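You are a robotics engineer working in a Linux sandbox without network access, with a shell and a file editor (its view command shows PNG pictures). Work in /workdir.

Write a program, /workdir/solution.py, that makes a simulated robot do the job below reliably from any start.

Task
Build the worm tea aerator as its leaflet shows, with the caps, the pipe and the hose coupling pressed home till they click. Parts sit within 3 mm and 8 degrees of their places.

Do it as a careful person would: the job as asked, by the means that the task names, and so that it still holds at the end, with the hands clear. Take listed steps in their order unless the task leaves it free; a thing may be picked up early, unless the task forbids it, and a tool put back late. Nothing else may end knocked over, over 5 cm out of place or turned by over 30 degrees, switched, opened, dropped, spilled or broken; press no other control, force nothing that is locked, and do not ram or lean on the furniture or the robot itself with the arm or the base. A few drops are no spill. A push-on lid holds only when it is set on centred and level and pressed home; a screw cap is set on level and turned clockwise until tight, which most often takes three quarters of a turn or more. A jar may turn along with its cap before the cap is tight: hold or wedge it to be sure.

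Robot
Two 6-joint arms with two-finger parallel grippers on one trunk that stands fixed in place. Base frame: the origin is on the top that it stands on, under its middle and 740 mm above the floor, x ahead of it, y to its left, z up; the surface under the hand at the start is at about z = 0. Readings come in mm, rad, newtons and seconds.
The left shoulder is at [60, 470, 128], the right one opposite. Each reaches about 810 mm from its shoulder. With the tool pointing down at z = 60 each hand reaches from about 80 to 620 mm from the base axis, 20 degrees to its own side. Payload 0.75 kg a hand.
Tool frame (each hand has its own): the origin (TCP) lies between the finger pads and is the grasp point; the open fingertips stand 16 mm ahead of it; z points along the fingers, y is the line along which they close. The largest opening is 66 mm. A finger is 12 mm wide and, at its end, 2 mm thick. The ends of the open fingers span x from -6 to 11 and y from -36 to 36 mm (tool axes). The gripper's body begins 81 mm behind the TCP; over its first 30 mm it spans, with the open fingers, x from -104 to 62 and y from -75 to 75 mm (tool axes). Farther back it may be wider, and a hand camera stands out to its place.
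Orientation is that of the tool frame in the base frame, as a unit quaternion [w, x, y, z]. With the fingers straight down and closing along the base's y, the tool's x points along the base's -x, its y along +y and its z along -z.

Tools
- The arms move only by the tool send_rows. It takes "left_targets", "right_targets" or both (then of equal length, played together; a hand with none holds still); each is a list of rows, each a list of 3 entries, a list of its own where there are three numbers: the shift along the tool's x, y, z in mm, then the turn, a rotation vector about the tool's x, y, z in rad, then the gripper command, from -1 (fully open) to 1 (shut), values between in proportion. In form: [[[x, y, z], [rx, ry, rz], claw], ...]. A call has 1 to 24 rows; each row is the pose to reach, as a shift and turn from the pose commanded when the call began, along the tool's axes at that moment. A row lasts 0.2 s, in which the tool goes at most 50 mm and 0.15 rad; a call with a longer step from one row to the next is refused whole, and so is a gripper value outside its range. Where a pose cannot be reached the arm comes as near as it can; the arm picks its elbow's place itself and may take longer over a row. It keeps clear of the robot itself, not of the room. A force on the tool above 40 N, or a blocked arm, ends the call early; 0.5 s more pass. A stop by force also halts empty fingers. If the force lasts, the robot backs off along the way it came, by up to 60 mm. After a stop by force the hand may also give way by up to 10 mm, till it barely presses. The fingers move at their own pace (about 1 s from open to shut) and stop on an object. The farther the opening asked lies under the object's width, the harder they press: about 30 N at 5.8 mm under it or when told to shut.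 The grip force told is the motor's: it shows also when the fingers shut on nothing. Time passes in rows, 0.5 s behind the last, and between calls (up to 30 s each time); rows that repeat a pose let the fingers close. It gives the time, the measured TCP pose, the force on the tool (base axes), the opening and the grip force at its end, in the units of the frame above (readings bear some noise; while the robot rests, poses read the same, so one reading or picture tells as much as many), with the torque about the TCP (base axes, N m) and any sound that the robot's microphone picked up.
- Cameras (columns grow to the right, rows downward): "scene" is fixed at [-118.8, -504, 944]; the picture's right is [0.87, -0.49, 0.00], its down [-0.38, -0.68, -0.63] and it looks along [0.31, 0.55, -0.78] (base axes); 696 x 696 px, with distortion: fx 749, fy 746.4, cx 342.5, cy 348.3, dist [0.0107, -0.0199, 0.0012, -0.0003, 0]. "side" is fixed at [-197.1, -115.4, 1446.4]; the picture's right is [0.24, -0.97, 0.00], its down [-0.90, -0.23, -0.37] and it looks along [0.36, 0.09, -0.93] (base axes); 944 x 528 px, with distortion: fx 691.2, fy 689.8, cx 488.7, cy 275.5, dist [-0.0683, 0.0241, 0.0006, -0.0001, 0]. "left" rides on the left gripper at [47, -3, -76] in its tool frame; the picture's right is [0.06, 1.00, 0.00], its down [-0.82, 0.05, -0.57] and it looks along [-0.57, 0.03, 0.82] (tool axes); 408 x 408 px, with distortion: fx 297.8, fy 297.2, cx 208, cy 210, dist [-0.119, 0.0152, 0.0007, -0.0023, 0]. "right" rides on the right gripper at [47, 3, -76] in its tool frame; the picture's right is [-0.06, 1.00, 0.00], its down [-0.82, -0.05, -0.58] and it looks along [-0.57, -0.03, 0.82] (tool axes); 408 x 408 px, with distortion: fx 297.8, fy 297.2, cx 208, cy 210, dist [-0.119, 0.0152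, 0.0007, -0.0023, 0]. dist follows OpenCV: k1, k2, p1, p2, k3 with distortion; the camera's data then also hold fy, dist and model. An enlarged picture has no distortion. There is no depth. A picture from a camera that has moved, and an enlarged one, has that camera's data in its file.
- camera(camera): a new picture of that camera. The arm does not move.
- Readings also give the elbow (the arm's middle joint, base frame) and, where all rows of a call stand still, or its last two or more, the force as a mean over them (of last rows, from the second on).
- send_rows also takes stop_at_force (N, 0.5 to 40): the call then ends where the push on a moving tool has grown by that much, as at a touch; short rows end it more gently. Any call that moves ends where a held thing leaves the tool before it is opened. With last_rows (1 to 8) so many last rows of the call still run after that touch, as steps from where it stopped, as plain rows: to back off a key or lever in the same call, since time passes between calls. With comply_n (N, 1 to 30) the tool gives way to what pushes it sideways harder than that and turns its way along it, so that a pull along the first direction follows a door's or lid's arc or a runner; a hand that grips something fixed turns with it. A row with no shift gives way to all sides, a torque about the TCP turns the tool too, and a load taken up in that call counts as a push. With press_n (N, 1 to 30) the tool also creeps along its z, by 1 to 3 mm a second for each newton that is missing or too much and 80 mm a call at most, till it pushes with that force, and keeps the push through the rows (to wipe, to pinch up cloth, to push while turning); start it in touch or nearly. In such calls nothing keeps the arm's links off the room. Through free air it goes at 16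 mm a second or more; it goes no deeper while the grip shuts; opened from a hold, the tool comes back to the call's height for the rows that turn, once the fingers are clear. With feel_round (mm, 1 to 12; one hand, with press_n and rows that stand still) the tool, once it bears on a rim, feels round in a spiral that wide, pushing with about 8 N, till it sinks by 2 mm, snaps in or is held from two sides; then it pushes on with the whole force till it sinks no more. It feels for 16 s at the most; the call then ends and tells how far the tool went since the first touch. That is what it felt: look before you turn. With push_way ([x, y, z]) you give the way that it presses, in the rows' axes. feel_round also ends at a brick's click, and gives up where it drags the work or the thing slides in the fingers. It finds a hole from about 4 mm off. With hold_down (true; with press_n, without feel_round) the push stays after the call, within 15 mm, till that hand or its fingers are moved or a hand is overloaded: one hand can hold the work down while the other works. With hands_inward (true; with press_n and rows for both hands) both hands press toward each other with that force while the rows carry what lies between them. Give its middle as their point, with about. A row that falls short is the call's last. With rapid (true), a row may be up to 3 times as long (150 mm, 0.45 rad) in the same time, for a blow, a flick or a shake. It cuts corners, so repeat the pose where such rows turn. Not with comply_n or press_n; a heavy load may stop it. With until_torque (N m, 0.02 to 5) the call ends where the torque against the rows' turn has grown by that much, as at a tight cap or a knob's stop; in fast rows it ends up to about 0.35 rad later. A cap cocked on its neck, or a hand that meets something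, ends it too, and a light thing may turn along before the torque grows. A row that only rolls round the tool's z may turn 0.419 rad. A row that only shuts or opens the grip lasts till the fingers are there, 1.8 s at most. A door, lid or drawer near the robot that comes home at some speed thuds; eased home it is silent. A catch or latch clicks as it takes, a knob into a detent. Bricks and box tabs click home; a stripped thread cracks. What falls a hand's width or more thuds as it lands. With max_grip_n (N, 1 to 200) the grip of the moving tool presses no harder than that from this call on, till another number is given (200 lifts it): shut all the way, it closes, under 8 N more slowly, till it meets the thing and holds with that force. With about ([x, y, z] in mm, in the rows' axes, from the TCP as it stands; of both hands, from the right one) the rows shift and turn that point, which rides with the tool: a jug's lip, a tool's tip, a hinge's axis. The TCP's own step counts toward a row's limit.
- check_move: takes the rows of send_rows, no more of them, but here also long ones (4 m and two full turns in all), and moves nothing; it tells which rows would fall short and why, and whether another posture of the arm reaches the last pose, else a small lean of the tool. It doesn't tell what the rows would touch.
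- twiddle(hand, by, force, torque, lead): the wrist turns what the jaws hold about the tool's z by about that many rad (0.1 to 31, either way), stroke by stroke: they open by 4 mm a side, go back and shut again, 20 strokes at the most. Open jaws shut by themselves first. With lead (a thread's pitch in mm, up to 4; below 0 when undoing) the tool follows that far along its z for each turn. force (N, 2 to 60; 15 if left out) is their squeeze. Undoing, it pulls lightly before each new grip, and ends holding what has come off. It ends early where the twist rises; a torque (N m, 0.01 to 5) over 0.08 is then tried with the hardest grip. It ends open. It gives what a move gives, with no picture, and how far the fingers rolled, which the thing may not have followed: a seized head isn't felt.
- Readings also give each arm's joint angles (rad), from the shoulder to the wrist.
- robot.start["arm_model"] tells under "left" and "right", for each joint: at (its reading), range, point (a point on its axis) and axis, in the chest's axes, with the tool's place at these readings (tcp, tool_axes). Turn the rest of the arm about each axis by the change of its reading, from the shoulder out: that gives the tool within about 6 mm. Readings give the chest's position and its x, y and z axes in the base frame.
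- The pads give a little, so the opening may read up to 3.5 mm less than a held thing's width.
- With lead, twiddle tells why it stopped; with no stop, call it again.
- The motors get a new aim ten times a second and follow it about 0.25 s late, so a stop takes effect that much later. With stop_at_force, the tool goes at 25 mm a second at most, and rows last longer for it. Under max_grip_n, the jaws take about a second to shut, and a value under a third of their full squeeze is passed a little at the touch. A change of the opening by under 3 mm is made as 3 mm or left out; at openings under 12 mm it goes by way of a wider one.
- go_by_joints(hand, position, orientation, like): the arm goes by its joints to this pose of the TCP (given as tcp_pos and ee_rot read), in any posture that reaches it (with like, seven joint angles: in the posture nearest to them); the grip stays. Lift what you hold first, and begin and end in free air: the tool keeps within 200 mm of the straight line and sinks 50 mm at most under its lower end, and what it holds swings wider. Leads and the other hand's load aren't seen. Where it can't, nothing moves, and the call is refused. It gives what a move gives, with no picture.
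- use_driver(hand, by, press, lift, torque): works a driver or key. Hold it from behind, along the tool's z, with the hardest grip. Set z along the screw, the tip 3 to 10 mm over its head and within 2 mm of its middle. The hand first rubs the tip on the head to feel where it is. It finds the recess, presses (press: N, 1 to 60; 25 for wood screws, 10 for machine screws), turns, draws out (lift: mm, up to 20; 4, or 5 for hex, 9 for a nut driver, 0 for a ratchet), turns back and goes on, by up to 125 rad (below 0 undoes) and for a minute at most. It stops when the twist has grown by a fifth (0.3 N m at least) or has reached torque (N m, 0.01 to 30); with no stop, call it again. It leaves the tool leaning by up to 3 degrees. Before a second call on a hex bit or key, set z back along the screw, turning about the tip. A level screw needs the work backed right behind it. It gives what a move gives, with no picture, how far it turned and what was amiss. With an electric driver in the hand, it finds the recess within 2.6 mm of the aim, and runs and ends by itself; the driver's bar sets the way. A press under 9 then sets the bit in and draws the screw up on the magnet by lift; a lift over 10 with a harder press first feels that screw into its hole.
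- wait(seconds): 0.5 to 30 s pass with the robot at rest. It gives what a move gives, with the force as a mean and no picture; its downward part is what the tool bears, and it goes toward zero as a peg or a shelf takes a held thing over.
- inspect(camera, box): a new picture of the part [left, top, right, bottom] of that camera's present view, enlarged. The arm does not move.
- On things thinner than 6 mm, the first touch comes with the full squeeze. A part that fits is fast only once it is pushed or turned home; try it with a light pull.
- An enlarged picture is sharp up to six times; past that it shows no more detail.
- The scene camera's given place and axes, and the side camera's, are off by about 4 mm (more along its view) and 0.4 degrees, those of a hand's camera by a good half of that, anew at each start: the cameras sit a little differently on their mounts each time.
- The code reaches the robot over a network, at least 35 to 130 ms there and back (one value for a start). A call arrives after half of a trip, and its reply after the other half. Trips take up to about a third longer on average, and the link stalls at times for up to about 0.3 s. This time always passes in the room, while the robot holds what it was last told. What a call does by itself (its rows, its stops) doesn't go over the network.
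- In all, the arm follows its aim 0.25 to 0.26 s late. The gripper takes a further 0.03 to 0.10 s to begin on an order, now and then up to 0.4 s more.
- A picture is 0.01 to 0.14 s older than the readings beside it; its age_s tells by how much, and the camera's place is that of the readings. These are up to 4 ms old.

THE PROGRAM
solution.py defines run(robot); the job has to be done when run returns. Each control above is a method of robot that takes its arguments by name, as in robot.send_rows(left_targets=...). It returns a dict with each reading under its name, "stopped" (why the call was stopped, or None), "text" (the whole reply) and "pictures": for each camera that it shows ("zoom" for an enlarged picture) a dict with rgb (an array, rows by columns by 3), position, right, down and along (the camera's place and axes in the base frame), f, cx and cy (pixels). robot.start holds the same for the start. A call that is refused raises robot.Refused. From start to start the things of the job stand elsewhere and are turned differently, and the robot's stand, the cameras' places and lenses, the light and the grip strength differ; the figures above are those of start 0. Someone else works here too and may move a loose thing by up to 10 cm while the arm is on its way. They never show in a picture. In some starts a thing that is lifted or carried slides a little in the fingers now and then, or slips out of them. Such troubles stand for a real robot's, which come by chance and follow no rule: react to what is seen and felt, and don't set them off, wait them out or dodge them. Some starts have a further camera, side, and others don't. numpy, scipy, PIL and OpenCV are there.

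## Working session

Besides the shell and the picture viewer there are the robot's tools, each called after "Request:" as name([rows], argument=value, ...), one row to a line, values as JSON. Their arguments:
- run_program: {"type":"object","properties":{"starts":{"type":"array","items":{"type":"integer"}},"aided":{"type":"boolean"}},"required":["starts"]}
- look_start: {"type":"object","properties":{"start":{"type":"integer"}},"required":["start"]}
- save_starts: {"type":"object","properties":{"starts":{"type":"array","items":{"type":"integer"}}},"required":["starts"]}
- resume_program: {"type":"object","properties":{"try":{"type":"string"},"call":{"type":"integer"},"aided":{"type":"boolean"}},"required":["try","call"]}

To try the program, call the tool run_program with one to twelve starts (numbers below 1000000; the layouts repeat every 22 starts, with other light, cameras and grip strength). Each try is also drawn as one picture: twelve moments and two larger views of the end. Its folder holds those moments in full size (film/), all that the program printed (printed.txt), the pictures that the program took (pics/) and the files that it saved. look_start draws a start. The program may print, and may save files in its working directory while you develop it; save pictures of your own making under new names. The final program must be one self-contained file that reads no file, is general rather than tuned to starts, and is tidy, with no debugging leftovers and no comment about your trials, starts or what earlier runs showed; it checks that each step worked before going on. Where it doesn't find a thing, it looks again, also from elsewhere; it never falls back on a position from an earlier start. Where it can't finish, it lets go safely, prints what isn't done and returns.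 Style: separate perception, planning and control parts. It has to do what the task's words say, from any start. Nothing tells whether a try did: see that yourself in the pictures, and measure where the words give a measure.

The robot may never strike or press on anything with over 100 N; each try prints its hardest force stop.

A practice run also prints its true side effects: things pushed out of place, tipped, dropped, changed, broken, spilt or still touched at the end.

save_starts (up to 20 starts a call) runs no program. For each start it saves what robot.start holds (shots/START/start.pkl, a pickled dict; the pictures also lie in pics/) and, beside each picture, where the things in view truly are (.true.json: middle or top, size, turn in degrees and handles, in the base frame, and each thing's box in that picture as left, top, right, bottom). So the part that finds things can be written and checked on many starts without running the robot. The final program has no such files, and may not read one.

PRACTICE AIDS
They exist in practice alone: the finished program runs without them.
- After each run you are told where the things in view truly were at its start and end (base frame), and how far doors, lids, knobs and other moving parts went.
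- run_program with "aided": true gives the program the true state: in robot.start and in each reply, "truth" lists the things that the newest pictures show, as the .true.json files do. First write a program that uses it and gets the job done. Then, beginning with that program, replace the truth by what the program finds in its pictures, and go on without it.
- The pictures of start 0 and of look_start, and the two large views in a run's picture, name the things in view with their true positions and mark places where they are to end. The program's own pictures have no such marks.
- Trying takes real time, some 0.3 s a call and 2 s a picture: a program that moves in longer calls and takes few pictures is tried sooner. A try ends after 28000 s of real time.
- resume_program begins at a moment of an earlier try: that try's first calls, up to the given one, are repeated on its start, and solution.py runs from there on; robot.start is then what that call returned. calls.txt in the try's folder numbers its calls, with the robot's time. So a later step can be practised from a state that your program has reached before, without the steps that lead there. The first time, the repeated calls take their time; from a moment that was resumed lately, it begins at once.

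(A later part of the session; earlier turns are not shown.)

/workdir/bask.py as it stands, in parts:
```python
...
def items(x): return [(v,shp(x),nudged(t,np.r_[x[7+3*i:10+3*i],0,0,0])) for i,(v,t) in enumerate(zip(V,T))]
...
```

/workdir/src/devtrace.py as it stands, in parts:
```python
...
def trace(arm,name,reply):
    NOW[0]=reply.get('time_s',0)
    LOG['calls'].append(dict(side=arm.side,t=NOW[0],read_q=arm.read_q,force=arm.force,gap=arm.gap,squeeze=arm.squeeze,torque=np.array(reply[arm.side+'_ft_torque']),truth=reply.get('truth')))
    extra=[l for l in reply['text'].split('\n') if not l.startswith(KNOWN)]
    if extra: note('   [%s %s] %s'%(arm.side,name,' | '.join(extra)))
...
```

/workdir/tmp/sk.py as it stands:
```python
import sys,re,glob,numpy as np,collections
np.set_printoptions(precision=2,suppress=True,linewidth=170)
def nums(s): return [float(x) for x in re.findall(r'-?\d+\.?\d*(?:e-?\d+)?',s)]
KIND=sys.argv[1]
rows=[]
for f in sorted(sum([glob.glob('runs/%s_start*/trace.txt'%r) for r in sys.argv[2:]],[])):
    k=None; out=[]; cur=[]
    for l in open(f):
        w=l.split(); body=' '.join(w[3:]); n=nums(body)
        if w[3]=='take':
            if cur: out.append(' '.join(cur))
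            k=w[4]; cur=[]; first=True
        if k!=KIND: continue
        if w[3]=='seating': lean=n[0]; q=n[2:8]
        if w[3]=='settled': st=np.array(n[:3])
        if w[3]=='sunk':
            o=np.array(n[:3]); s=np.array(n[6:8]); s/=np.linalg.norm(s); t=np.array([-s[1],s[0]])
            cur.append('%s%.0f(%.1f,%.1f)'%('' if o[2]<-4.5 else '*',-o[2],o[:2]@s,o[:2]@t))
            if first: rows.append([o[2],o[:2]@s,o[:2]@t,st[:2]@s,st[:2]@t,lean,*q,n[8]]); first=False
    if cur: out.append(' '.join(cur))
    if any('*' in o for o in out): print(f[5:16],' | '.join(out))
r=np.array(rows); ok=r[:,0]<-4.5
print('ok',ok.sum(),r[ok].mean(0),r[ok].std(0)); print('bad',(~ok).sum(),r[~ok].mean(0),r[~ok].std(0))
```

Request:
run_program(starts=[48,67,69,71,73,74,75,76,79,80,82,85])

```text
start 48: the program ran to its end; ended at 912 s after 539 calls; force stops 0; side effects: none; picture: runs/022_start48/film.png
truly, at the start (base frame, mm): rubber gasket middle [393.0, 440.0, 6.0], turned 49.0 degrees; air stone middle [309.0, 439.0, 23.0], turned -33.0 degrees; rubber gasket middle [344.0, 301.0, 15.0], turned -172.0 degrees; air stone middle [407.0, 299.0, 23.0], turned -71.0 degrees; rubber gasket middle [326.0, 164.0, 13.0], turned 138.0 degrees; air stone middle [397.0, 145.0, 23.0], turned 102.0 degrees; rubber gasket middle [268.0, 361.0, 15.0], turned 131.0 degrees; air stone middle [343.0, 235.0, 32.0], turned -131.0 degrees; spacer collar middle [268.0, -330.0, 20.0], turned 42.0 degrees; mesh basket middle [352.0, -198.0, 49.0], turned -87.0 degrees; basket lid middle [154.0, -276.0, 16.0], turned 35.0 degrees; stone cap middle [155.0, 301.0, 13.0], turned 179.0 degrees; stone cap middle [145.0, 205.0, 9.0], turned -179.0 degrees; stone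 cap middle [209.0, 229.0, 18.0], turned -13.0 degrees; stone cap middle [216.0, 341.0, 18.0], turned -41.0 degrees; air pipe middle [317.0, -358.0, 92.0], turned -99.0 degrees
truly, at the end (base frame, mm): rubber gasket middle [326.0, 60.0, 33.0], turned -17.0 degrees; air stone middle [225.0, 61.0, 62.0], turned -94.0 degrees; rubber gasket middle [225.0, -40.0, 33.0], turned 148.0 degrees; air stone middle [325.0, 60.0, 62.0], turned -102.0 degrees; rubber gasket middle [325.0, -40.0, 33.0], turned 146.0 degrees; air stone middle [325.0, -40.0, 62.0], turned 83.0 degrees; rubber gasket middle [225.0, 61.0, 33.0], turned 104.0 degrees; air stone middle [225.0, -40.0, 62.0], turned -164.0 degrees; spacer collar middle [275.0, 10.0, 56.0], turned 116.0 degrees; mesh basket middle [274.0, 10.0, 107.0], turned -19.0 degrees; basket lid middle [275.0, 10.0, 157.0], turned -40.0 degrees; stone cap middle [225.0, 60.0, 93.0], turned -114.0 degrees; stone cap middle [225.0, -40.0, 93.0], turned 166.0 degrees; stone cap middle [325.0, -40.0, 93.0], turned 28.0 degrees; stone cap middle [325.0, 60.0, 93.0], turned -103.0 degrees; air pipe middle [275.0, 10.0, 110.0], turned -57.0 degrees
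The aerator is built.

start 67: the program ran to its end; ended at 1011 s after 525 calls; force stops 0; side effects: none; picture: runs/022_start67/film.png
truly, at the start (base frame, mm): rubber gasket middle [406.0, 415.0, 13.0], turned 168.0 degrees; air stone middle [508.0, 397.0, 14.0], turned -94.0 degrees; rubber gasket middle [374.0, 280.0, 15.0], turned 176.0 degrees; air stone middle [469.0, 147.0, 23.0], turned -15.0 degrees; rubber gasket middle [496.0, 309.0, 6.0], turned 22.0 degrees; air stone middle [430.0, 259.0, 32.0], turned -90.0 degrees; rubber gasket middle [365.0, 197.0, 15.0], turned -90.0 degrees; air stone middle [418.0, 358.0, 32.0], turned 153.0 degrees; spacer collar middle [420.0, -404.0, 16.0], turned 65.0 degrees; mesh basket middle [429.0, -159.0, 49.0], turned -86.0 degrees; basket lid middle [252.0, -236.0, 17.0], turned -104.0 degrees; stone cap middle [311.0, 141.0, 9.0], turned 164.0 degrees; stone cap middle [292.0, 273.0, 18.0], turned 2.0 degrees; stone cap middle [289.0, 435.0, 9.0], turned 49.0 degrees; stone cap middle [254.0, 140.0, 9.0], turned 83.0 degrees; air pipe middle [400.0, -343.0, 92.0], turned -102.0 degrees
truly, at the end (base frame, mm): rubber gasket middle [425.0, -40.0, 33.0], turned 20.0 degrees; air stone middle [325.0, 59.0, 62.0], turned 32.0 degrees; rubber gasket middle [325.0, 60.0, 33.0], turned -164.0 degrees; air stone middle [425.0, -40.0, 62.0], turned -2.0 degrees; rubber gasket middle [324.0, -40.0, 33.0], turned 10.0 degrees; air stone middle [325.0, -40.0, 62.0], turned -108.0 degrees; rubber gasket middle [425.0, 60.0, 33.0], turned -94.0 degrees; air stone middle [425.0, 60.0, 62.0], turned 166.0 degrees; spacer collar middle [374.0, 10.0, 56.0], turned -137.0 degrees; mesh basket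 middle [375.0, 9.0, 107.0], turned -24.0 degrees; basket lid middle [375.0, 9.0, 157.0], turned 161.0 degrees; stone cap middle [325.0, 60.0, 93.0], turned 154.0 degrees; stone cap middle [325.0, -40.0, 93.0], turned 25.0 degrees; stone cap middle [425.0, 60.0, 93.0], turned 24.0 degrees; stone cap middle [425.0, -40.0, 93.0], turned 75.0 degrees; air pipe middle [375.0, 10.0, 110.0], turned -65.0 degrees
The aerator is built.

start 69: the program ran to its end; ended at 913 s after 572 calls; force stops 0; side effects: none; picture: runs/022_start69/film.png
truly, at the start (base frame, mm): rubber gasket middle [369.0, 358.0, 15.0], turned 17.0 degrees; air stone middle [326.0, 436.0, 23.0], turned 172.0 degrees; rubber gasket middle [340.0, 294.0, 15.0], turned -136.0 degrees; air stone middle [435.0, 237.0, 23.0], turned -128.0 degrees; rubber gasket middle [424.0, 427.0, 6.0], turned 163.0 degrees; air stone middle [450.0, 301.0, 23.0], turned -101.0 degrees; rubber gasket middle [427.0, 149.0, 6.0], turned -47.0 degrees; air stone middle [323.0, 142.0, 15.0], turned 174.0 degrees; spacer collar middle [272.0, -168.0, 17.0], turned 154.0 degrees; mesh basket middle [376.0, -262.0, 49.0], turned 171.0 degrees; basket lid middle [215.0, -333.0, 16.0], turned 59.0 degrees; stone cap middle [211.0, 424.0, 9.0], turned 97.0 degrees; stone cap middle [203.0, 144.0, 9.0], turned 179.0 degrees; stone cap middle [296.0, 141.0, 9.0], turned -28.0 degrees; stone cap middle [197.0, 348.0, 9.0], turned -144.0 degrees; air pipe middle [404.0, -335.0, 92.0], turned -70.0 degrees
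truly, at the end (base frame, mm): rubber gasket middle [275.0, 60.0, 33.0], turned 35.0 degrees; air stone middle [375.0, 60.0, 62.0], turned 126.0 degrees; rubber gasket middle [275.0, -40.0, 33.0], turned -172.0 degrees; air stone middle [375.0, -40.0, 62.0], turned -169.0 degrees; rubber gasket middle [375.0, 60.0, 33.0], turned 102.0 degrees; air stone middle [275.0, -40.0, 62.0], turned -143.0 degrees; rubber gasket middle [375.0, -41.0, 33.0], turned -65.0 degrees; air stone middle [275.0, 60.0, 62.0], turned 41.0 degrees; spacer collar middle [326.0, 10.0, 56.0], turned 106.0 degrees; mesh basket middle [325.0, 9.0, 107.0], turned -116.0 degrees; basket lid middle [325.0, 10.0, 157.0], turned -47.0 degrees; stone cap middle [375.0, 60.0, 94.0], turned -68.0 degrees; stone cap middle [375.0, -40.0, 93.0], turned 157.0 degrees; stone cap middle [275.0, 60.0, 93.0], turned 98.0 degrees; stone cap middle [275.0, -40.0, 93.0], turned -51.0 degrees; air pipe middle [325.0, 10.0, 110.0], turned -30.0 degrees
The aerator is built.

start 71: the program ran to its end; ended at 937 s after 561 calls; force stops 0; side effects: none; picture: runs/022_start71/film.png
truly, at the start (base frame, mm): rubber gasket middle [356.0, 328.0, 15.0], turned 44.0 degrees; air stone middle [446.0, 318.0, 23.0], turned 87.0 degrees; rubber gasket middle [342.0, 266.0, 15.0], turned -123.0 degrees; air stone middle [426.0, 392.0, 23.0], turned 52.0 degrees; rubber gasket middle [438.0, 172.0, 6.0], turned 9.0 degrees; air stone middle [408.0, 241.0, 32.0], turned 60.0 degrees; rubber gasket middle [304.0, 387.0, 6.0], turned 9.0 degrees; air stone middle [349.0, 153.0, 32.0], turned 28.0 degrees; spacer collar middle [412.0, -462.0, 16.0], turned -7.0 degrees; mesh basket middle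 [443.0, -293.0, 40.0], turned -169.0 degrees; basket lid middle [201.0, -202.0, 15.0], turned 1.0 degrees; stone cap middle [215.0, 392.0, 9.0], turned 108.0 degrees; stone cap middle [197.0, 252.0, 9.0], turned 33.0 degrees; stone cap middle [266.0, 312.0, 18.0], turned 16.0 degrees; stone cap middle [424.0, 86.0, 9.0], turned -11.0 degrees; air pipe middle [369.0, -413.0, 92.0], turned -87.0 degrees
truly, at the end (base frame, mm): rubber gasket middle [375.0, 10.0, 33.0], turned 14.0 degrees; air stone middle [275.0, 11.0, 62.0], turned 42.0 degrees; rubber gasket middle [375.0, -90.0, 33.0], turned 166.0 degrees; air stone middle [375.0, 11.0, 62.0], turned 8.0 degrees; rubber gasket middle [275.0, -89.0, 33.0], turned -67.0 degrees; air stone middle [375.0, -90.0, 62.0], turned 77.0 degrees; rubber gasket middle [275.0, 11.0, 33.0], turned -38.0 degrees; air stone middle [275.0, -90.0, 62.0], turned -9.0 degrees; spacer collar middle [326.0, -39.0, 56.0], turned 89.0 degrees; mesh basket middle [326.0, -39.0, 107.0], turned -90.0 degrees; basket lid middle [325.0, -39.0, 157.0], turned -19.0 degrees; stone cap middle [275.0, 10.0, 93.0], turned -170.0 degrees; stone cap middle [375.0, 10.0, 93.0], turned 5.0 degrees; stone cap middle [275.0, -90.0, 93.0], turned 30.0 degrees; stone cap middle [375.0, -90.0, 93.0], turned 4.0 degrees; air pipe middle [325.0, -40.0, 110.0], turned -38.0 degrees
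The aerator is built.

start 73: the program ran to its end; ended at 923 s after 534 calls; force stops 0; side effects: none; picture: runs/022_start73/film.png
truly, at the start (base frame, mm): rubber gasket middle [347.0, 402.0, 6.0], turned -28.0 degrees; air stone middle [459.0, 234.0, 14.0], turned 93.0 degrees; rubber gasket middle [295.0, 201.0, 15.0], turned 25.0 degrees; air stone middle [406.0, 388.0, 23.0], turned 104.0 degrees; rubber gasket middle [459.0, 96.0, 6.0], turned -45.0 degrees; air stone middle [350.0, 211.0, 32.0], turned -55.0 degrees; rubber gasket middle [363.0, 108.0, 11.0], turned -150.0 degrees; air stone middle [454.0, 317.0, 23.0], turned 54.0 degrees; spacer collar middle [228.0, -388.0, 20.0], turned -84.0 degrees; mesh basket middle [394.0, -239.0, 49.0], turned 126.0 degrees; basket lid middle [194.0, -277.0, 15.0], turned -28.0 degrees; stone cap middle [197.0, 214.0, 9.0], turned 122.0 degrees; stone cap middle [231.0, 381.0, 9.0], turned -119.0 degrees; stone cap middle [223.0, 286.0, 18.0], turned -50.0 degrees; stone cap middle [200.0, 124.0, 9.0], turned 36.0 degrees; air pipe middle [375.0, -395.0, 92.0], turned -90.0 degrees
truly, at the end (base frame, mm): rubber gasket middle [375.0, 10.0, 33.0], turned -70.0 degrees; air stone middle [276.0, 10.0, 62.0], turned -109.0 degrees; rubber gasket middle [276.0, 10.0, 33.0], turned -20.0 degrees; air stone middle [375.0, 10.0, 62.0], turned -28.0 degrees; rubber gasket middle [276.0, -90.0, 33.0], turned -72.0 degrees; air stone middle [376.0, -90.0, 62.0], turned 16.0 degrees; rubber gasket middle [375.0, -90.0, 33.0], turned -136.0 degrees; air stone middle [275.0, -91.0, 62.0], turned 36.0 degrees; spacer collar middle [325.0, -40.0, 56.0], turned 41.0 degrees; mesh basket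 middle [325.0, -41.0, 107.0], turned -165.0 degrees; basket lid middle [325.0, -40.0, 157.0], turned -89.0 degrees; stone cap middle [275.0, 10.0, 93.0], turned -126.0 degrees; stone cap middle [275.0, -90.0, 93.0], turned -116.0 degrees; stone cap middle [375.0, -90.0, 93.0], turned 39.0 degrees; air pipe middle [325.0, -40.0, 110.0], turned -46.0 degrees; hose coupling middle [326.0, -39.0, 200.0], turned -129.0 degrees
The aerator is built.

start 74: the program ran to its end; ended at 1015 s after 563 calls; force stops 0; side effects: none; picture: runs/022_start74/film.png
truly, at the start (base frame, mm): rubber gasket middle [355.0, 327.0, 15.0], turned 106.0 degrees; air stone middle [445.0, 278.0, 14.0], turned -94.0 degrees; rubber gasket middle [385.0, 393.0, 6.0], turned -15.0 degrees; air stone middle [455.0, 150.0, 14.0], turned -93.0 degrees; rubber gasket middle [421.0, 249.0, 13.0], turned 114.0 degrees; air stone middle [307.0, 303.0, 32.0], turned -93.0 degrees; rubber gasket middle [290.0, 196.0, 15.0], turned 98.0 degrees; air stone middle [447.0, 95.0, 23.0], turned 117.0 degrees; spacer collar middle [381.0, -452.0, 11.0], turned -4.0 degrees; mesh basket middle [351.0, -183.0, 49.0], turned 86.0 degrees; basket lid middle [240.0, -193.0, 19.0], turned 62.0 degrees; stone cap middle [224.0, 317.0, 18.0], turned 45.0 degrees; stone cap middle [263.0, 128.0, 18.0], turned 131.0 degrees; stone cap middle [176.0, 211.0, 9.0], turned -173.0 degrees; stone cap middle [198.0, 90.0, 9.0], turned 154.0 degrees; air pipe middle [385.0, -363.0, 92.0], turned -87.0 degrees
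truly, at the end (base frame, mm): rubber gasket middle [275.0, -90.0, 33.0], turned 17.0 degrees; air stone middle [375.0, 11.0, 62.0], turned 94.0 degrees; rubber gasket middle [375.0, 10.0, 33.0], turned -58.0 degrees; air stone middle [275.0, -90.0, 62.0], turned 95.0 degrees; rubber gasket middle [274.0, 10.0, 33.0], turned 7.0 degrees; air stone middle [375.0, -89.0, 62.0], turned -75.0 degrees; rubber gasket middle [375.0, -89.0, 33.0], turned 43.0 degrees; air stone middle [275.0, 10.0, 62.0], turned 145.0 degrees; spacer collar middle [326.0, -40.0, 56.0], turned 130.0 degrees; mesh basket middle [325.0, -40.0, 107.0], turned 55.0 degrees; basket lid middle [325.0, -40.0, 157.0], turned 108.0 degrees; stone cap middle [375.0, 10.0, 93.0], turned 2.0 degrees; stone cap middle [275.0, -90.0, 93.0], turned 105.0 degrees; stone cap middle [275.0, 10.0, 93.0], turned 2.0 degrees; stone cap middle [375.0, -90.0, 93.0], turned 128.0 degrees; air pipe middle [325.0, -40.0, 110.0], turned -46.0 degrees
The aerator is built.

start 75: the program ran to its end; ended at 930 s after 522 calls; force stops 0; side effects: none; picture: runs/022_start75/film.png
truly, at the start (base frame, mm): rubber gasket middle [505.0, 165.0, 6.0], turned -154.0 degrees; air stone middle [390.0, 228.0, 32.0], turned -107.0 degrees; rubber gasket middle [431.0, 110.0, 11.0], turned 48.0 degrees; air stone middle [375.0, 299.0, 32.0], turned -54.0 degrees; rubber gasket middle [336.0, 183.0, 15.0], turned -2.0 degrees; air stone middle [447.0, 186.0, 32.0], turned 27.0 degrees; rubber gasket middle [372.0, 99.0, 6.0], turned 47.0 degrees; air stone middle [507.0, 329.0, 23.0], turned -60.0 degrees; spacer collar middle [247.0, -204.0, 11.0], turned 149.0 degrees; mesh basket middle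 [482.0, -308.0, 46.0], turned -58.0 degrees; basket lid middle [279.0, -316.0, 19.0], turned -11.0 degrees; stone cap middle [253.0, 379.0, 9.0], turned 87.0 degrees; stone cap middle [288.0, 91.0, 9.0], turned 177.0 degrees; stone cap middle [281.0, 332.0, 18.0], turned 82.0 degrees; stone cap middle [254.0, 254.0, 13.0], turned -110.0 degrees; air pipe middle [425.0, -395.0, 92.0], turned -90.0 degrees
truly, at the end (base frame, mm): rubber gasket middle [424.0, 12.0, 33.0], turned -67.0 degrees; air stone middle [325.0, -89.0, 62.0], turned -90.0 degrees; rubber gasket middle [425.0, -89.0, 33.0], turned 53.0 degrees; air stone middle [324.0, 11.0, 62.0], turned -85.0 degrees; rubber gasket middle [325.0, 11.0, 33.0], turned -15.0 degrees; air stone middle [424.0, 12.0, 62.0], turned 13.0 degrees; rubber gasket middle [325.0, -89.0, 33.0], turned 76.0 degrees; air stone middle [425.0, -89.0, 62.0], turned 171.0 degrees; spacer collar middle [376.0, -39.0, 56.0], turned -140.0 degrees; mesh basket middle [375.0, -39.0, 107.0], turned -20.0 degrees; basket lid middle [375.0, -39.0, 157.0], turned 52.0 degrees; stone cap middle [325.0, 11.0, 93.0], turned 67.0 degrees; stone cap middle [425.0, -88.0, 93.0], turned -174.0 degrees; stone cap middle [425.0, 12.0, 93.0], turned 18.0 degrees; stone cap middle [325.0, -89.0, 93.0], turned 3.0 degrees; air pipe middle [375.0, -39.0, 110.0], turned -47.0 degrees
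The aerator is built.

start 76: the program ran to its end; ended at 1032 s after 568 calls; force stops 0; side effects: none; picture: runs/022_start76/film.png
truly, at the start (base frame, mm): rubber gasket middle [340.0, 221.0, 15.0], turned -119.0 degrees; air stone middle [286.0, 443.0, 23.0], turned -175.0 degrees; rubber gasket middle [246.0, 208.0, 15.0], turned 158.0 degrees; air stone middle [409.0, 286.0, 14.0], turned -88.0 degrees; rubber gasket middle [343.0, 453.0, 6.0], turned 79.0 degrees; air stone middle [413.0, 360.0, 23.0], turned -165.0 degrees; rubber gasket middle [409.0, 418.0, 6.0], turned 5.0 degrees; air stone middle [370.0, 154.0, 23.0], turned -133.0 degrees; spacer collar middle [224.0, -147.0, 15.0], turned -10.0 degrees; mesh basket middle [301.0, -152.0, 45.0], turned -39.0 degrees; basket lid middle [261.0, -351.0, 19.0], turned 154.0 degrees; stone cap middle [179.0, 444.0, 9.0], turned -119.0 degrees; stone cap middle [152.0, 298.0, 9.0], turned 102.0 degrees; stone cap middle [193.0, 243.0, 18.0], turned 27.0 degrees; stone cap middle [174.0, 172.0, 18.0], turned 167.0 degrees; air pipe middle [328.0, -370.0, 92.0], turned -91.0 degrees
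truly, at the end (base frame, mm): rubber gasket middle [326.0, -40.0, 33.0], turned -94.0 degrees; air stone middle [226.0, 60.0, 62.0], turned 99.0 degrees; rubber gasket middle [225.0, -40.0, 33.0], turned 141.0 degrees; air stone middle [325.0, 60.0, 62.0], turned 78.0 degrees; rubber gasket middle [325.0, 61.0, 33.0], turned 25.0 degrees; air stone middle [226.0, -40.0, 62.0], turned 140.0 degrees; rubber gasket middle [225.0, 61.0, 33.0], turned -24.0 degrees; air stone middle [325.0, -39.0, 62.0], turned -167.0 degrees; spacer collar middle [276.0, 11.0, 56.0], turned 155.0 degrees; mesh basket middle [275.0, 11.0, 107.0], turned -40.0 degrees; basket lid middle [275.0, 10.0, 157.0], turned 144.0 degrees; stone cap middle [225.0, 60.0, 93.0], turned 171.0 degrees; stone cap middle [325.0, 60.0, 93.0], turned -132.0 degrees; stone cap middle [225.0, -40.0, 93.0], turned 30.0 degrees; stone cap middle [325.0, -40.0, 93.0], turned 146.0 degrees; air pipe middle [275.0, 10.0, 110.0], turned -45.0 degrees
The aerator is built.

start 79: the program ran to its end; ended at 874 s after 528 calls; force stops 0; side effects: none; picture: runs/022_start79/film.png
truly, at the start (base frame, mm): rubber gasket middle [428.0, 362.0, 15.0], turned 159.0 degrees; air stone middle [470.0, 438.0, 23.0], turned 52.0 degrees; rubber gasket middle [365.0, 196.0, 15.0], turned 163.0 degrees; air stone middle [424.0, 291.0, 32.0], turned 127.0 degrees; rubber gasket middle [508.0, 278.0, 6.0], turned 96.0 degrees; air stone middle [506.0, 342.0, 23.0], turned -37.0 degrees; rubber gasket middle [500.0, 169.0, 6.0], turned -137.0 degrees; air stone middle [352.0, 449.0, 23.0], turned 169.0 degrees; spacer collar middle [267.0, -171.0, 16.0], turned -142.0 degrees; mesh basket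 middle [484.0, -263.0, 45.0], turned -24.0 degrees; basket lid middle [360.0, -315.0, 19.0], turned -10.0 degrees; stone cap middle [248.0, 411.0, 9.0], turned 178.0 degrees; stone cap middle [291.0, 238.0, 18.0], turned -56.0 degrees; stone cap middle [318.0, 378.0, 18.0], turned -2.0 degrees; stone cap middle [250.0, 300.0, 9.0], turned 153.0 degrees; air pipe middle [410.0, -382.0, 92.0], turned -94.0 degrees
truly, at the end (base frame, mm): rubber gasket middle [325.0, 61.0, 33.0], turned 165.0 degrees; air stone middle [424.0, 62.0, 62.0], turned 8.0 degrees; rubber gasket middle [326.0, -39.0, 33.0], turned 171.0 degrees; air stone middle [326.0, -39.0, 62.0], turned 121.0 degrees; rubber gasket middle [425.0, 62.0, 33.0], turned 101.0 degrees; air stone middle [425.0, -38.0, 62.0], turned -30.0 degrees; rubber gasket middle [426.0, -38.0, 33.0], turned 173.0 degrees; air stone middle [325.0, 61.0, 62.0], turned 115.0 degrees; spacer collar middle [375.0, 11.0, 56.0], turned 173.0 degrees; mesh basket middle [375.0, 11.0, 107.0], turned 22.0 degrees; basket lid middle [375.0, 11.0, 157.0], turned 66.0 degrees; stone cap middle [325.0, 61.0, 93.0], turned 168.0 degrees; stone cap middle [426.0, -38.0, 93.0], turned -21.0 degrees; stone cap middle [425.0, 62.0, 93.0], turned -31.0 degrees; stone cap middle [326.0, -39.0, 93.0], turned 88.0 degrees; air pipe middle [375.0, 11.0, 110.0], turned -50.0 degrees
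The aerator is built.

start 80: the program ran to its end; ended at 1033 s after 592 calls; force stops 0; side effects: none; picture: runs/022_start80/film.png
truly, at the start (base frame, mm): rubber gasket middle [454.0, 357.0, 15.0], turned -116.0 degrees; air stone middle [444.0, 449.0, 32.0], turned 147.0 degrees; rubber gasket middle [403.0, 196.0, 6.0], turned -125.0 degrees; air stone middle [495.0, 423.0, 23.0], turned 69.0 degrees; rubber gasket middle [498.0, 239.0, 6.0], turned -165.0 degrees; air stone middle [376.0, 409.0, 32.0], turned -139.0 degrees; rubber gasket middle [371.0, 279.0, 15.0], turned 77.0 degrees; air stone middle [430.0, 247.0, 32.0], turned -90.0 degrees; spacer collar middle [347.0, -118.0, 20.0], turned -94.0 degrees; mesh basket middle [424.0, -228.0, 49.0], turned -87.0 degrees; basket lid middle [247.0, -280.0, 15.0], turned -43.0 degrees; stone cap middle [295.0, 326.0, 18.0], turned 115.0 degrees; stone cap middle [259.0, 479.0, 9.0], turned 174.0 degrees; stone cap middle [248.0, 393.0, 12.0], turned 76.0 degrees; stone cap middle [302.0, 231.0, 18.0], turned 56.0 degrees; air pipe middle [427.0, -278.0, 92.0], turned -90.0 degrees
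truly, at the end (base frame, mm): rubber gasket middle [325.0, 110.0, 33.0], turned -154.0 degrees; air stone middle [425.0, 111.0, 62.0], turned 91.0 degrees; rubber gasket middle [424.0, 110.0, 33.0], turned -70.0 degrees; air stone middle [324.0, 111.0, 62.0], turned -22.0 degrees; rubber gasket middle [425.0, 11.0, 33.0], turned 150.0 degrees; air stone middle [326.0, 10.0, 62.0], turned 171.0 degrees; rubber gasket middle [325.0, 10.0, 33.0], turned 63.0 degrees; air stone middle [425.0, 11.0, 62.0], turned -111.0 degrees; spacer collar middle [375.0, 60.0, 56.0], turned -121.0 degrees; mesh basket middle [375.0, 61.0, 107.0], turned 28.0 degrees; basket lid middle [375.0, 61.0, 157.0], turned -165.0 degrees; stone cap middle [325.0, 10.0, 93.0], turned 101.0 degrees; stone cap middle [425.0, 111.0, 93.0], turned 141.0 degrees; stone cap middle [325.0, 110.0, 93.0], turned -94.0 degrees; stone cap middle [425.0, 11.0, 93.0], turned 94.0 degrees; air pipe middle [375.0, 60.0, 110.0], turned -62.0 degrees
The aerator is built.

start 82: the program ran to its end; ended at 919 s after 504 calls; force stops 0; side effects: none; picture: runs/022_start82/film.png
truly, at the start (base frame, mm): rubber gasket middle [406.0, 440.0, 6.0], turned -18.0 degrees; air stone middle [395.0, 499.0, 23.0], turned -7.0 degrees; rubber gasket middle [356.0, 254.0, 15.0], turned -5.0 degrees; air stone middle [297.0, 391.0, 32.0], turned 101.0 degrees; rubber gasket middle [274.0, 215.0, 13.0], turned -165.0 degrees; air stone middle [282.0, 456.0, 32.0], turned 175.0 degrees; rubber gasket middle [408.0, 219.0, 6.0], turned 102.0 degrees; air stone middle [405.0, 326.0, 23.0], turned -9.0 degrees; spacer collar middle [176.0, -103.0, 20.0], turned -122.0 degrees; mesh basket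 middle [281.0, -92.0, 49.0], turned 49.0 degrees; basket lid middle [203.0, -184.0, 19.0], turned -92.0 degrees; stone cap middle [147.0, 279.0, 9.0], turned -69.0 degrees; stone cap middle [220.0, 328.0, 18.0], turned 144.0 degrees; stone cap middle [151.0, 212.0, 9.0], turned 173.0 degrees; stone cap middle [190.0, 452.0, 18.0], turned -97.0 degrees; air pipe middle [310.0, -258.0, 92.0], turned -92.0 degrees
truly, at the end (base frame, mm): rubber gasket middle [225.0, 110.0, 33.0], turned -125.0 degrees; air stone middle [225.0, 109.0, 62.0], turned -93.0 degrees; rubber gasket middle [325.0, 110.0, 33.0], turned -39.0 degrees; air stone middle [225.0, 10.0, 62.0], turned 48.0 degrees; rubber gasket middle [326.0, 10.0, 33.0], turned -149.0 degrees; air stone middle [325.0, 110.0, 62.0], turned 124.0 degrees; rubber gasket middle [225.0, 10.0, 33.0], turned 65.0 degrees; air stone middle [325.0, 10.0, 62.0], turned -46.0 degrees; spacer collar middle [275.0, 60.0, 56.0], turned -83.0 degrees; mesh basket middle [274.0, 60.0, 107.0], turned 25.0 degrees; basket lid middle [275.0, 60.0, 157.0], turned -77.0 degrees; stone cap middle [225.0, 10.0, 93.0], turned -102.0 degrees; stone cap middle [325.0, 110.0, 93.0], turned 88.0 degrees; stone cap middle [325.0, 10.0, 93.0], turned -145.0 degrees; stone cap middle [225.0, 110.0, 93.0], turned -155.0 degrees; air pipe middle [275.0, 60.0, 110.0], turned -64.0 degrees
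The aerator is built.

start 85: the program ran to its end; ended at 938 s after 529 calls; force stops 0; side effects: none; picture: runs/022_start85/film.png
truly, at the start (base frame, mm): rubber gasket middle [507.0, 445.0, 6.0], turned 21.0 degrees; air stone middle [454.0, 242.0, 32.0], turned -89.0 degrees; rubber gasket middle [365.0, 321.0, 15.0], turned -90.0 degrees; air stone middle [377.0, 440.0, 14.0], turned -2.0 degrees; rubber gasket middle [333.0, 263.0, 15.0], turned -21.0 degrees; air stone middle [512.0, 294.0, 14.0], turned -95.0 degrees; rubber gasket middle [482.0, 393.0, 6.0], turned -100.0 degrees; air stone middle [502.0, 196.0, 14.0], turned 92.0 degrees; spacer collar middle [293.0, -408.0, 11.0], turned -129.0 degrees; mesh basket middle [390.0, -241.0, 49.0], turned -116.0 degrees; basket lid middle [315.0, -155.0, 19.0], turned 16.0 degrees; stone cap middle [327.0, 365.0, 18.0], turned -173.0 degrees; stone cap middle [251.0, 358.0, 9.0], turned 133.0 degrees; stone cap middle [249.0, 230.0, 9.0], turned -78.0 degrees; stone cap middle [263.0, 141.0, 9.0], turned -32.0 degrees; air pipe middle [419.0, -337.0, 92.0], turned -88.0 degrees
truly, at the end (base frame, mm): rubber gasket middle [424.0, -40.0, 33.0], turned -76.0 degrees; air stone middle [424.0, -40.0, 62.0], turned -70.0 degrees; rubber gasket middle [325.0, 61.0, 33.0], turned -122.0 degrees; air stone middle [324.0, -38.0, 62.0], turned 176.0 degrees; rubber gasket middle [425.0, 60.0, 33.0], turned -33.0 degrees; air stone middle [325.0, 60.0, 62.0], turned 78.0 degrees; rubber gasket middle [324.0, -39.0, 33.0], turned 177.0 degrees; air stone middle [425.0, 59.0, 62.0], turned -19.0 degrees; spacer collar middle [374.0, 10.0, 56.0], turned -16.0 degrees; mesh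 basket middle [375.0, 11.0, 107.0], turned -139.0 degrees; basket lid middle [375.0, 10.0, 157.0], turned 28.0 degrees; stone cap middle [324.0, -39.0, 93.0], turned 145.0 degrees; stone cap middle [425.0, 60.0, 93.0], turned 100.0 degrees; stone cap middle [325.0, 61.0, 93.0], turned -98.0 degrees; stone cap middle [424.0, -40.0, 93.0], turned -40.0 degrees; air pipe middle [374.0, 10.0, 110.0], turned -51.0 degrees
The aerator is built.
```

```bash
cd /workdir; for s in runs/022_start*; do echo -n "$(basename $s) snaps $(grep -c 'heard: .*snap' $s/trace.txt) | "; done; echo; grep -h "done cap\|heard" runs/022_start69/trace.txt | sed 's/  */ /g' | cut -c1-90; grep "TROUBLE\|CRASH\|thumbing" runs/022_start*/trace.txt | sed 's/  */ /g' | cut -c10-120; python3 st.py 022 | grep "first ok\|^sunk" | cut -c1-100; python3 tmp/sk.py gasket 022 | grep start; python3 tmp/sk.py stone 022 | grep start; ls runs/022_start73/film | tail -4; grep -h "heard" runs/022_start*/trace.txt | sed 's/.*heard/heard/' | cut -c1-40 | sort | uniq -c
```

```text
022_start48 snaps 6 | 022_start67 snaps 6 | 022_start69 snaps 7 | 022_start71 snaps 6 | 022_start73 snaps 6 | 022_start74 snaps 6 | 022_start75 snaps 6 | 022_start76 snaps 6 | 022_start79 snaps 6 | 022_start80 snaps 6 | 022_start82 snaps 6 | 022_start85 snaps 6 | 
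 522.5 c284 v83 [right send_rows] heard: snap
 530.1 c289 v84 done cap True 1.76
 581.1 c310 v88 [left send_rows] heard: snap
 589.0 c315 v89 done cap True -0.22
 630.8 c335 v93 [left send_rows] heard: snap
 632.1 c336 v93 [left send_rows] heard: pop
 633.5 c337 v93 [left send_rows] heard: snap
 638.8 c340 v94 done cap True 0.71
 669.4 c357 v98 [left send_rows] heard: snap
 676.3 c362 v99 done cap True 1.02
 714.3 c381 v103 [right send_rows] heard: snap
 900.2 c473 v127 [right send_rows] heard: snap
start67/trace.txt: 566.0 c295 v81 TROUBLE Trouble the cap has moved
start67/trace.txt: 656.7 c344 v92 TROUBLE Missing the cap is not where it was
start69/trace.txt: 372.7 c209 v66 TROUBLE Trouble the stone has slid in the fingers
start73/trace.txt: 370.9 c210 v66 TROUBLE Trouble the stone has moved
start73/trace.txt: 373.0 c212 v67 TROUBLE Missing the stone is not where it was
start74/trace.txt: 299.0 c153 v51 TROUBLE Trouble the stone has moved
start80/trace.txt: 258.5 c140 v44 TROUBLE Slip stopped in row 9 (left hand): the held thing left the tool; the 
start80/trace.txt: 915.1 c483 v123 TROUBLE Trouble the coupling has moved
start80/trace.txt: 921.5 c486 v124 TROUBLE Missing the coupling is not where it was
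first ok basket 12 mean [1.] sd [0.] 
first ok cap 48 mean [0.98] sd [0.14] 
first ok collar 12 mean [0.92] sd [0.28] 
first ok coupling 12 mean [0.25] sd [0.43] 
first ok gasket 48 mean [0.96] sd [0.2] 
first ok lid 12 mean [0.92] sd [0.28] 
first ok pipe 12 mean [1.] sd [0.] 
first ok stone 48 mean [1.] sd [0.] 
sunk basket 12 mean [-0.52 -0.52 -7.86] sd [0.31 0.52 1.2 ] 
sunk cap 49 mean [ 0.08 -0.11 -7.32] sd [0.42 0.56 1.39] 
sunk collar 15 mean [-0.   -0.47 -6.08] sd [0.49 0.78 2.32] 
sunk coupling 14 mean [ 0.37  0.61 -3.43] sd [0.53 0.84 1.5 ] 
sunk gasket 50 mean [ 0.13  0.03 -7.12] sd [0.4  0.55 1.36] 
sunk lid 13 mean [-0.04 -0.26 -7.17] sd [0.49 0.41 1.82] 
sunk pipe 12 mean [ 0.22 -0.36 -7.55] sd [0.53 0.72 1.59] 
sunk stone 48 mean [-0.05  0.22 -7.73] sd [0.49 0.64 1.13] 
022_start67 9(-0.5,0.4) | 7(-0.2,-0.1) | *3(1.2,0.1) 9(-0.7,-0.1) | 8(0.1,0.2)
022_start73 *3(1.1,0.2) 7(-1.0,0.0) | 7(-0.0,0.1) | 6(0.0,0.1) | 8(-0.2,0.5)
08_584s.png
09_686s.png
10_806s.png
11_923s.png
      1 heard: pop
     73 heard: snap/workdir/tmp/sk.py:23: RuntimeWarning: Mean of empty slice.
  print('ok',ok.sum(),r[ok].mean(0),r[ok].std(0)); print('bad',(~ok).sum(),r[~ok].mean(0),r[~ok].std(0))
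numpy/_core/_methods.py:136: RuntimeWarning: invalid value encountered in divide
  ret = um.true_divide(
numpy/_core/_methods.py:222: RuntimeWarning: Degrees of freedom <= 0 for slice
  ret = _var(a, axis=axis, dtype=dtype, out=out, ddof=ddof,
numpy/_core/_methods.py:180: RuntimeWarning: invalid value encountered in divide
  arrmean = um.true_divide(arrmean, div, out=arrmean,
numpy/_core/_methods.py:211: RuntimeWarning: invalid value encountered in divide
  ret = um.true_divide(
```

```bash
cd /workdir && awk '$1>=615 && $1<=640' runs/022_start69/trace.txt | sed 's/  */ /g' | cut -c1-140; grep "heard" runs/0*/trace.txt | grep -v "heard: snap$" | sed 's/  */ /g' | cut -c1-150 | head -20; grep -h -A3 "no click\|pushed" runs/022_start*/trace.txt | grep -c . ; for k in collar lid coupling cap; do python3 tmp/sk.py $k 022 2>/dev/null| grep start | grep -v "start.. \*[0-9]([-0-9.,]*)$" | cut -c1-160; done
```

```text
 618.8 c327 v92 held 0.87 85 [-0.36 0.1 -0.91 1.19 0.3 -0.69]
 618.8 c327 v92 base 0.71 349 [ 0.7 -0.46 0.17 0.01 -0.41 0.17]
 618.8 c327 v92 over seat [-1.92 0.17 22.4 ]
 621.1 c329 v93 held 0.88 86 [-0. -0. -0.02 0.63 0.05 -0.36]
 621.1 c329 v93 base 0.72 371 [ 0.27 -0. 0.21 -0. -0.48 -0.04]
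 621.1 c329 v93 over seat [-0.12 1.05 7.48]
 623.4 c330 v93 settled [0.16 0.39 3.49]
 625.7 c331 v93 sunk [ 0.6 0.24 -8.33] force [ 3.7 -4.9 0.9] sight [ 0.53 -0.61 -0.59]
 628.5 c333 v93 press 8 [0.14 0.21 1.1 ] [-0.19 0. 0.28] force [ 0.8 -1. 7. ]
 629.6 c334 v93 press 14 [0. 0.4 0.74] [-0.34 0.49 0.32] force [-1.3 -0.8 12.9]
 630.8 c335 v93 [left send_rows] heard: snap
 630.8 c335 v93 press 20 [ 0.07 0.56 -0.05] [-0.53 0.64 0.78] force [ 1.4 0. 20.1]
 632.1 c336 v93 [left send_rows] heard: pop
 632.1 c336 v93 down 0.00 [ 0.51 -0.16 1.09] force [ 1.3 -1.6 2.4]
 633.5 c337 v93 [left send_rows] heard: snap
 638.8 c340 v94 base 0.65 432 [-0.9 0.07 0.33 0.19 0.26 -0.22]
 638.8 c340 v94 check 0.83 0.91 69 [ 0.23 0. 0.71 0. -0.18 0. ]
 638.8 c340 v94 done cap True 0.71
 638.8 c340 v94 take cap [ 80.4 198.8 7.9] [ 0. -0. 1.] left lean 10.00 cost 0.66 
runs/012_start1/trace.txt: 260.0 c140 v40 [right send_rows] heard: thud | stops so far: 1, the hardest at 46 N
runs/012_start1/trace.txt: 556.0 c290 v72 [right send_rows] heard: snap | stops so far: 1, the hardest at 46 N
runs/015_start2/trace.txt: 668.2 c354 v97 [left send_rows] heard: pop
runs/019_start14/trace.txt: 192.2 c108 v34 [left send_rows] heard: thud
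runs/019_start35/trace.txt: 139.1 c74 v27 [right send_rows] heard: thud
runs/019_start35/trace.txt: 261.3 c136 v42 [right send_rows] heard: thud
runs/020_start14/trace.txt: 125.4 c69 v26 [right send_rows] heard: thud
runs/020_start26/trace.txt: 140.4 c75 v29 [right send_rows] heard: thud
runs/020_start28/trace.txt: 373.4 c201 v60 [left send_rows] heard: thud
runs/020_start32/trace.txt: 564.5 c311 v87 [right send_rows] heard: pop
runs/020_start35/trace.txt: 231.4 c121 v38 [right send_rows] heard: thud
runs/020_start4/trace.txt: 139.0 c75 v29 [right send_rows] heard: thud
runs/020_start4/trace.txt: 452.0 c213 v59 [right send_rows] heard: thud
runs/020_start4/trace.txt: 579.6 c276 v76 [right send_rows] heard: thud
runs/022_start69/trace.txt: 632.1 c336 v93 [left send_rows] heard: pop
44
022_start67 *2(-1.4,-0.7) *4(0.2,-0.8) *1(-2.8,-0.4) 8(0.4,-0.8)
022_start48 *3(-0.8,-0.1) 5(-1.0,0.1)
022_start76 *1(2.3,0.1) 5(-0.6,0.4)
022_start80 *-0(2.1,-0.1) *4(-0.7,0.1)
022_start71 *1(3.5,0.3) *3(0.0,-0.0) | 8(0.6,-0.2) | 8(0.3,-0.2) | 6(-0.1,-0.1)
```

```bash
cd /workdir && f(){ awk -v a=$2 -v b=$3 '$1>=a && $1<=b' runs/$1/trace.txt | grep -v "held\|base\|near look\|grasp miss\|follow" | sed 's/  */ /g' | cut -c1-130; echo; }; f 020_start32 555 575; f 015_start2 655 680; f 022_start67 770 850 | head -30
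```

```text
 556.9 c305 v87 sunk [ 0.82 0.64 -5.52] force [-1.8 -5.6 1.8] sight [ 0.49 0.65 -0.57]
 559.9 c307 v87 press 8 [0.56 0.19 1.58] [ 0.28 -0.34 -0.08] force [0.9 1.4 8.6]
 561.0 c308 v87 press 14 [ 0.37 -0.02 1.43] [ 0.37 0. -0.16] force [ 1.8 2.2 14.9]
 562.2 c309 v87 [right send_rows] heard: snap
 562.2 c309 v87 press 20 [ 0.52 -0.46 0.96] [ 0.2 -0.07 -0.36] force [-1.8 -2. 18.2]
 563.6 c310 v87 down 0.00 [ 0.39 -0.29 1.13] force [-4.2 -4.7 -2.3]
 564.5 c311 v87 [right send_rows] heard: pop
 569.7 c314 v88 check 0.82 0.88 69 [ 0.25 -0.06 1.47 -0.32 -0.17 -0.01]
 569.7 c314 v88 done cap True 1.47
 569.7 c314 v88 take cap [192.61 239.97 17.93] [0.01 0.01 1. ] left lean 10.00 cost 0.68 

 655.3 c347 v97 over seat [-0.01 -0.17 8.07]
 659.2 c349 v97 settled [ 0.01 -0.51 3.07]
 662.4 c350 v97 sunk [-0.15 -0.22 -7.18] force [ 0.6 -1. 0.3] sight [ 0.16 -0.9 -0.4 ]
 665.5 c352 v97 press 8 [-0.07 -0.01 1.22] [ 0.05 -0.69 -0.51] force [-0.6 0. 8.1]
 666.7 c353 v97 [left send_rows] heard: snap
 666.7 c353 v97 press 14 [-0.53 -0.05 0.33] [ 0.31 -0.86 -0.34] force [ 0. -0.5 13.6]
 668.2 c354 v97 [left send_rows] heard: pop
 668.2 c354 v97 down 0.00 [-0.03 -0.57 1.83] force [ 0.1 1.1 -1.1]
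 675.6 c358 v98 check 0.81 0.89 68 [ 0. 0. 1.88 0.12 -0.38 -0. ]
 675.6 c358 v98 done cap True 1.88
 675.6 c358 v98 take pipe [ 385.18 -389.49 91.48] [0. 0. 1.] right lean 0.00 cost 0.00 staging

 770.1 c403 v105 check 0.77 0.76 90 [ 0.16 -0.09 0.1 -0.02 0.09 -0. ]
 770.1 c403 v105 done pipe True 0.10
 770.1 c403 v105 take collar [ 414.66 -407.03 13.46] [-0.08 -0.41 0.91] right lean 30.00 cost 1.00 
 789.2 c412 v107 gap 28.60 squeeze 15.80
 791.6 c413 v107 seating lean 29.91 drop 13.52 q [ 1. 0.49 1.51 0. 0.61 -0. ] cost 0.56
 799.6 c416 v108 over seat [-0.9 1.27 17.7 ]
 802.2 c418 v109 over seat [-1.01 0.33 8.89]
 804.7 c419 v109 settled [-0.63 -0.29 1.38]
 807.0 c420 v109 sunk [-0.19 -1.58 -1.63] force [-3.6 -6.2 -3.6] sight [ 0.44 0.67 -0.6 ]
 809.6 c422 v110 over seat [-0.09 -1.25 13.28]
 815.1 c425 v110 settled [-0.93 -2.17 3.29]
 817.6 c426 v110 sunk [ 0.79 -0.25 -3.64] force [4.2 5.5 5.3] sight [ 0.44 0.66 -0.6 ]
 820.2 c428 v111 over seat [-1.24 -2.33 11.88]
 824.8 c430 v111 settled [-2.3 -2.56 4.37]
 827.2 c431 v111 sunk [-1.26 -2.53 -0.75] force [2.4 4. 5.1] sight [ 0.45 0.67 -0.6 ]
 829.8 c433 v112 over seat [-2.08 -3.97 10.75]
 831.7 c435 v113 over seat [ 0.46 -0.62 9.41]
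 834.2 c436 v113 settled [-0.44 -0.64 3.51]
 836.6 c437 v113 sunk [ 0.91 -0.17 -8.41] force [ 3.5 6.3 -0.9] sight [ 0.45 0.66 -0.61]
 836.6 c438 v114 seen [ 0.92 -0.18 -8.4 ]
 842.7 c440 v114 down 13.52 [ 1.23 1.15 15.5 ] force [2.9 4.1 3. ]
```

```bash
cd /workdir
ls runs/022_start69 runs/020_start32; grep -n " 63[0-3]\.\| 62[89]\." runs/022_start69/calls.txt; grep -n " 56[1-4]\." runs/020_start32/calls.txt
cat > tmp/pp.py <<'EOF'
import sys,re,glob,numpy as np,collections
np.set_printoptions(precision=2,suppress=True,linewidth=170)
def nums(s): return [float(x) for x in re.findall(r'-?\d+\.?\d*(?:e-?\d+)?',s)]
D=collections.defaultdict(list)
for f in sorted(sum([glob.glob('runs/%s_start*/trace.txt'%r) for r in sys.argv[1:]],[])):
    k=None;p=None
    for l in open(f):
        w=l.split(); n=nums(' '.join(w[3:]))
        if w[3]=='take': k=w[4]; p=None
        if w[3]=='press': p=n
        if w[3]=='down' and p: D[k].append([p[0],p[3],p[-1],n[3],n[3]-p[3],n[-1],np.hypot(*n[-3:-1])])
for k,v in D.items():
    v=np.array(v); print(k,len(v),'[push z_snap F_snap z_rel rise F_rel F_side] mean',v.mean(0),'sd',v.std(0),'min',v.min(0),'max',v.max(0))
EOF
python3 tmp/pp.py 022 021 020 019
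```

```text
runs/020_start32:
calls.txt
film
film.png
log.pkl
pics
printed.txt
solution.py
trace.txt

runs/022_start69:
calls.txt
film
film.png
log.pkl
pics
printed.txt
solution.py
trace.txt
418:418 628.5 s send_rows
419:419 629.6 s send_rows
420:420 630.8 s send_rows
421:421 632.1 s send_rows
422:422 633.5 s send_rows
308:308 561.0 s send_rows
309:309 562.2 s send_rows
310:310 563.6 s send_rows
311:311 564.5 s send_rows
cap 155 [push z_snap F_snap z_rel rise F_rel F_side] mean [13.99  0.19 12.75  0.29  0.1  -3.04  4.26] sd [3.09 0.4  3.73 0.43 0.18 2.62 3.21] min [ 8.   -0.8   3.5  -0.73 -0.7  -8.6   0.42] max [34.    1.56 37.1   2.36  1.14  3.6  14.81]
pipe 43 [push z_snap F_snap z_rel rise F_rel F_side] mean [20.   -0.54 17.3  -0.46  0.08 -3.58  4.99] sd [0.   0.62 2.36 0.62 0.15 3.35 3.23] min [ 20.    -1.75  13.3   -1.45  -0.21 -10.     0.61] max [20.    1.42 21.9   1.42  0.3   5.1  12.3 ]
coupling 40 [push z_snap F_snap z_rel rise F_rel F_side] mean [19.82 -0.77 17.91 -0.87 -0.1  -0.99  3.71] sd [1.55 1.12 2.69 1.47 0.75 1.78 2.36] min [14.   -3.14  8.8  -6.21 -3.07 -6.6   0.32] max [25.    3.58 23.3   3.69  0.58  2.2   8.95]
```

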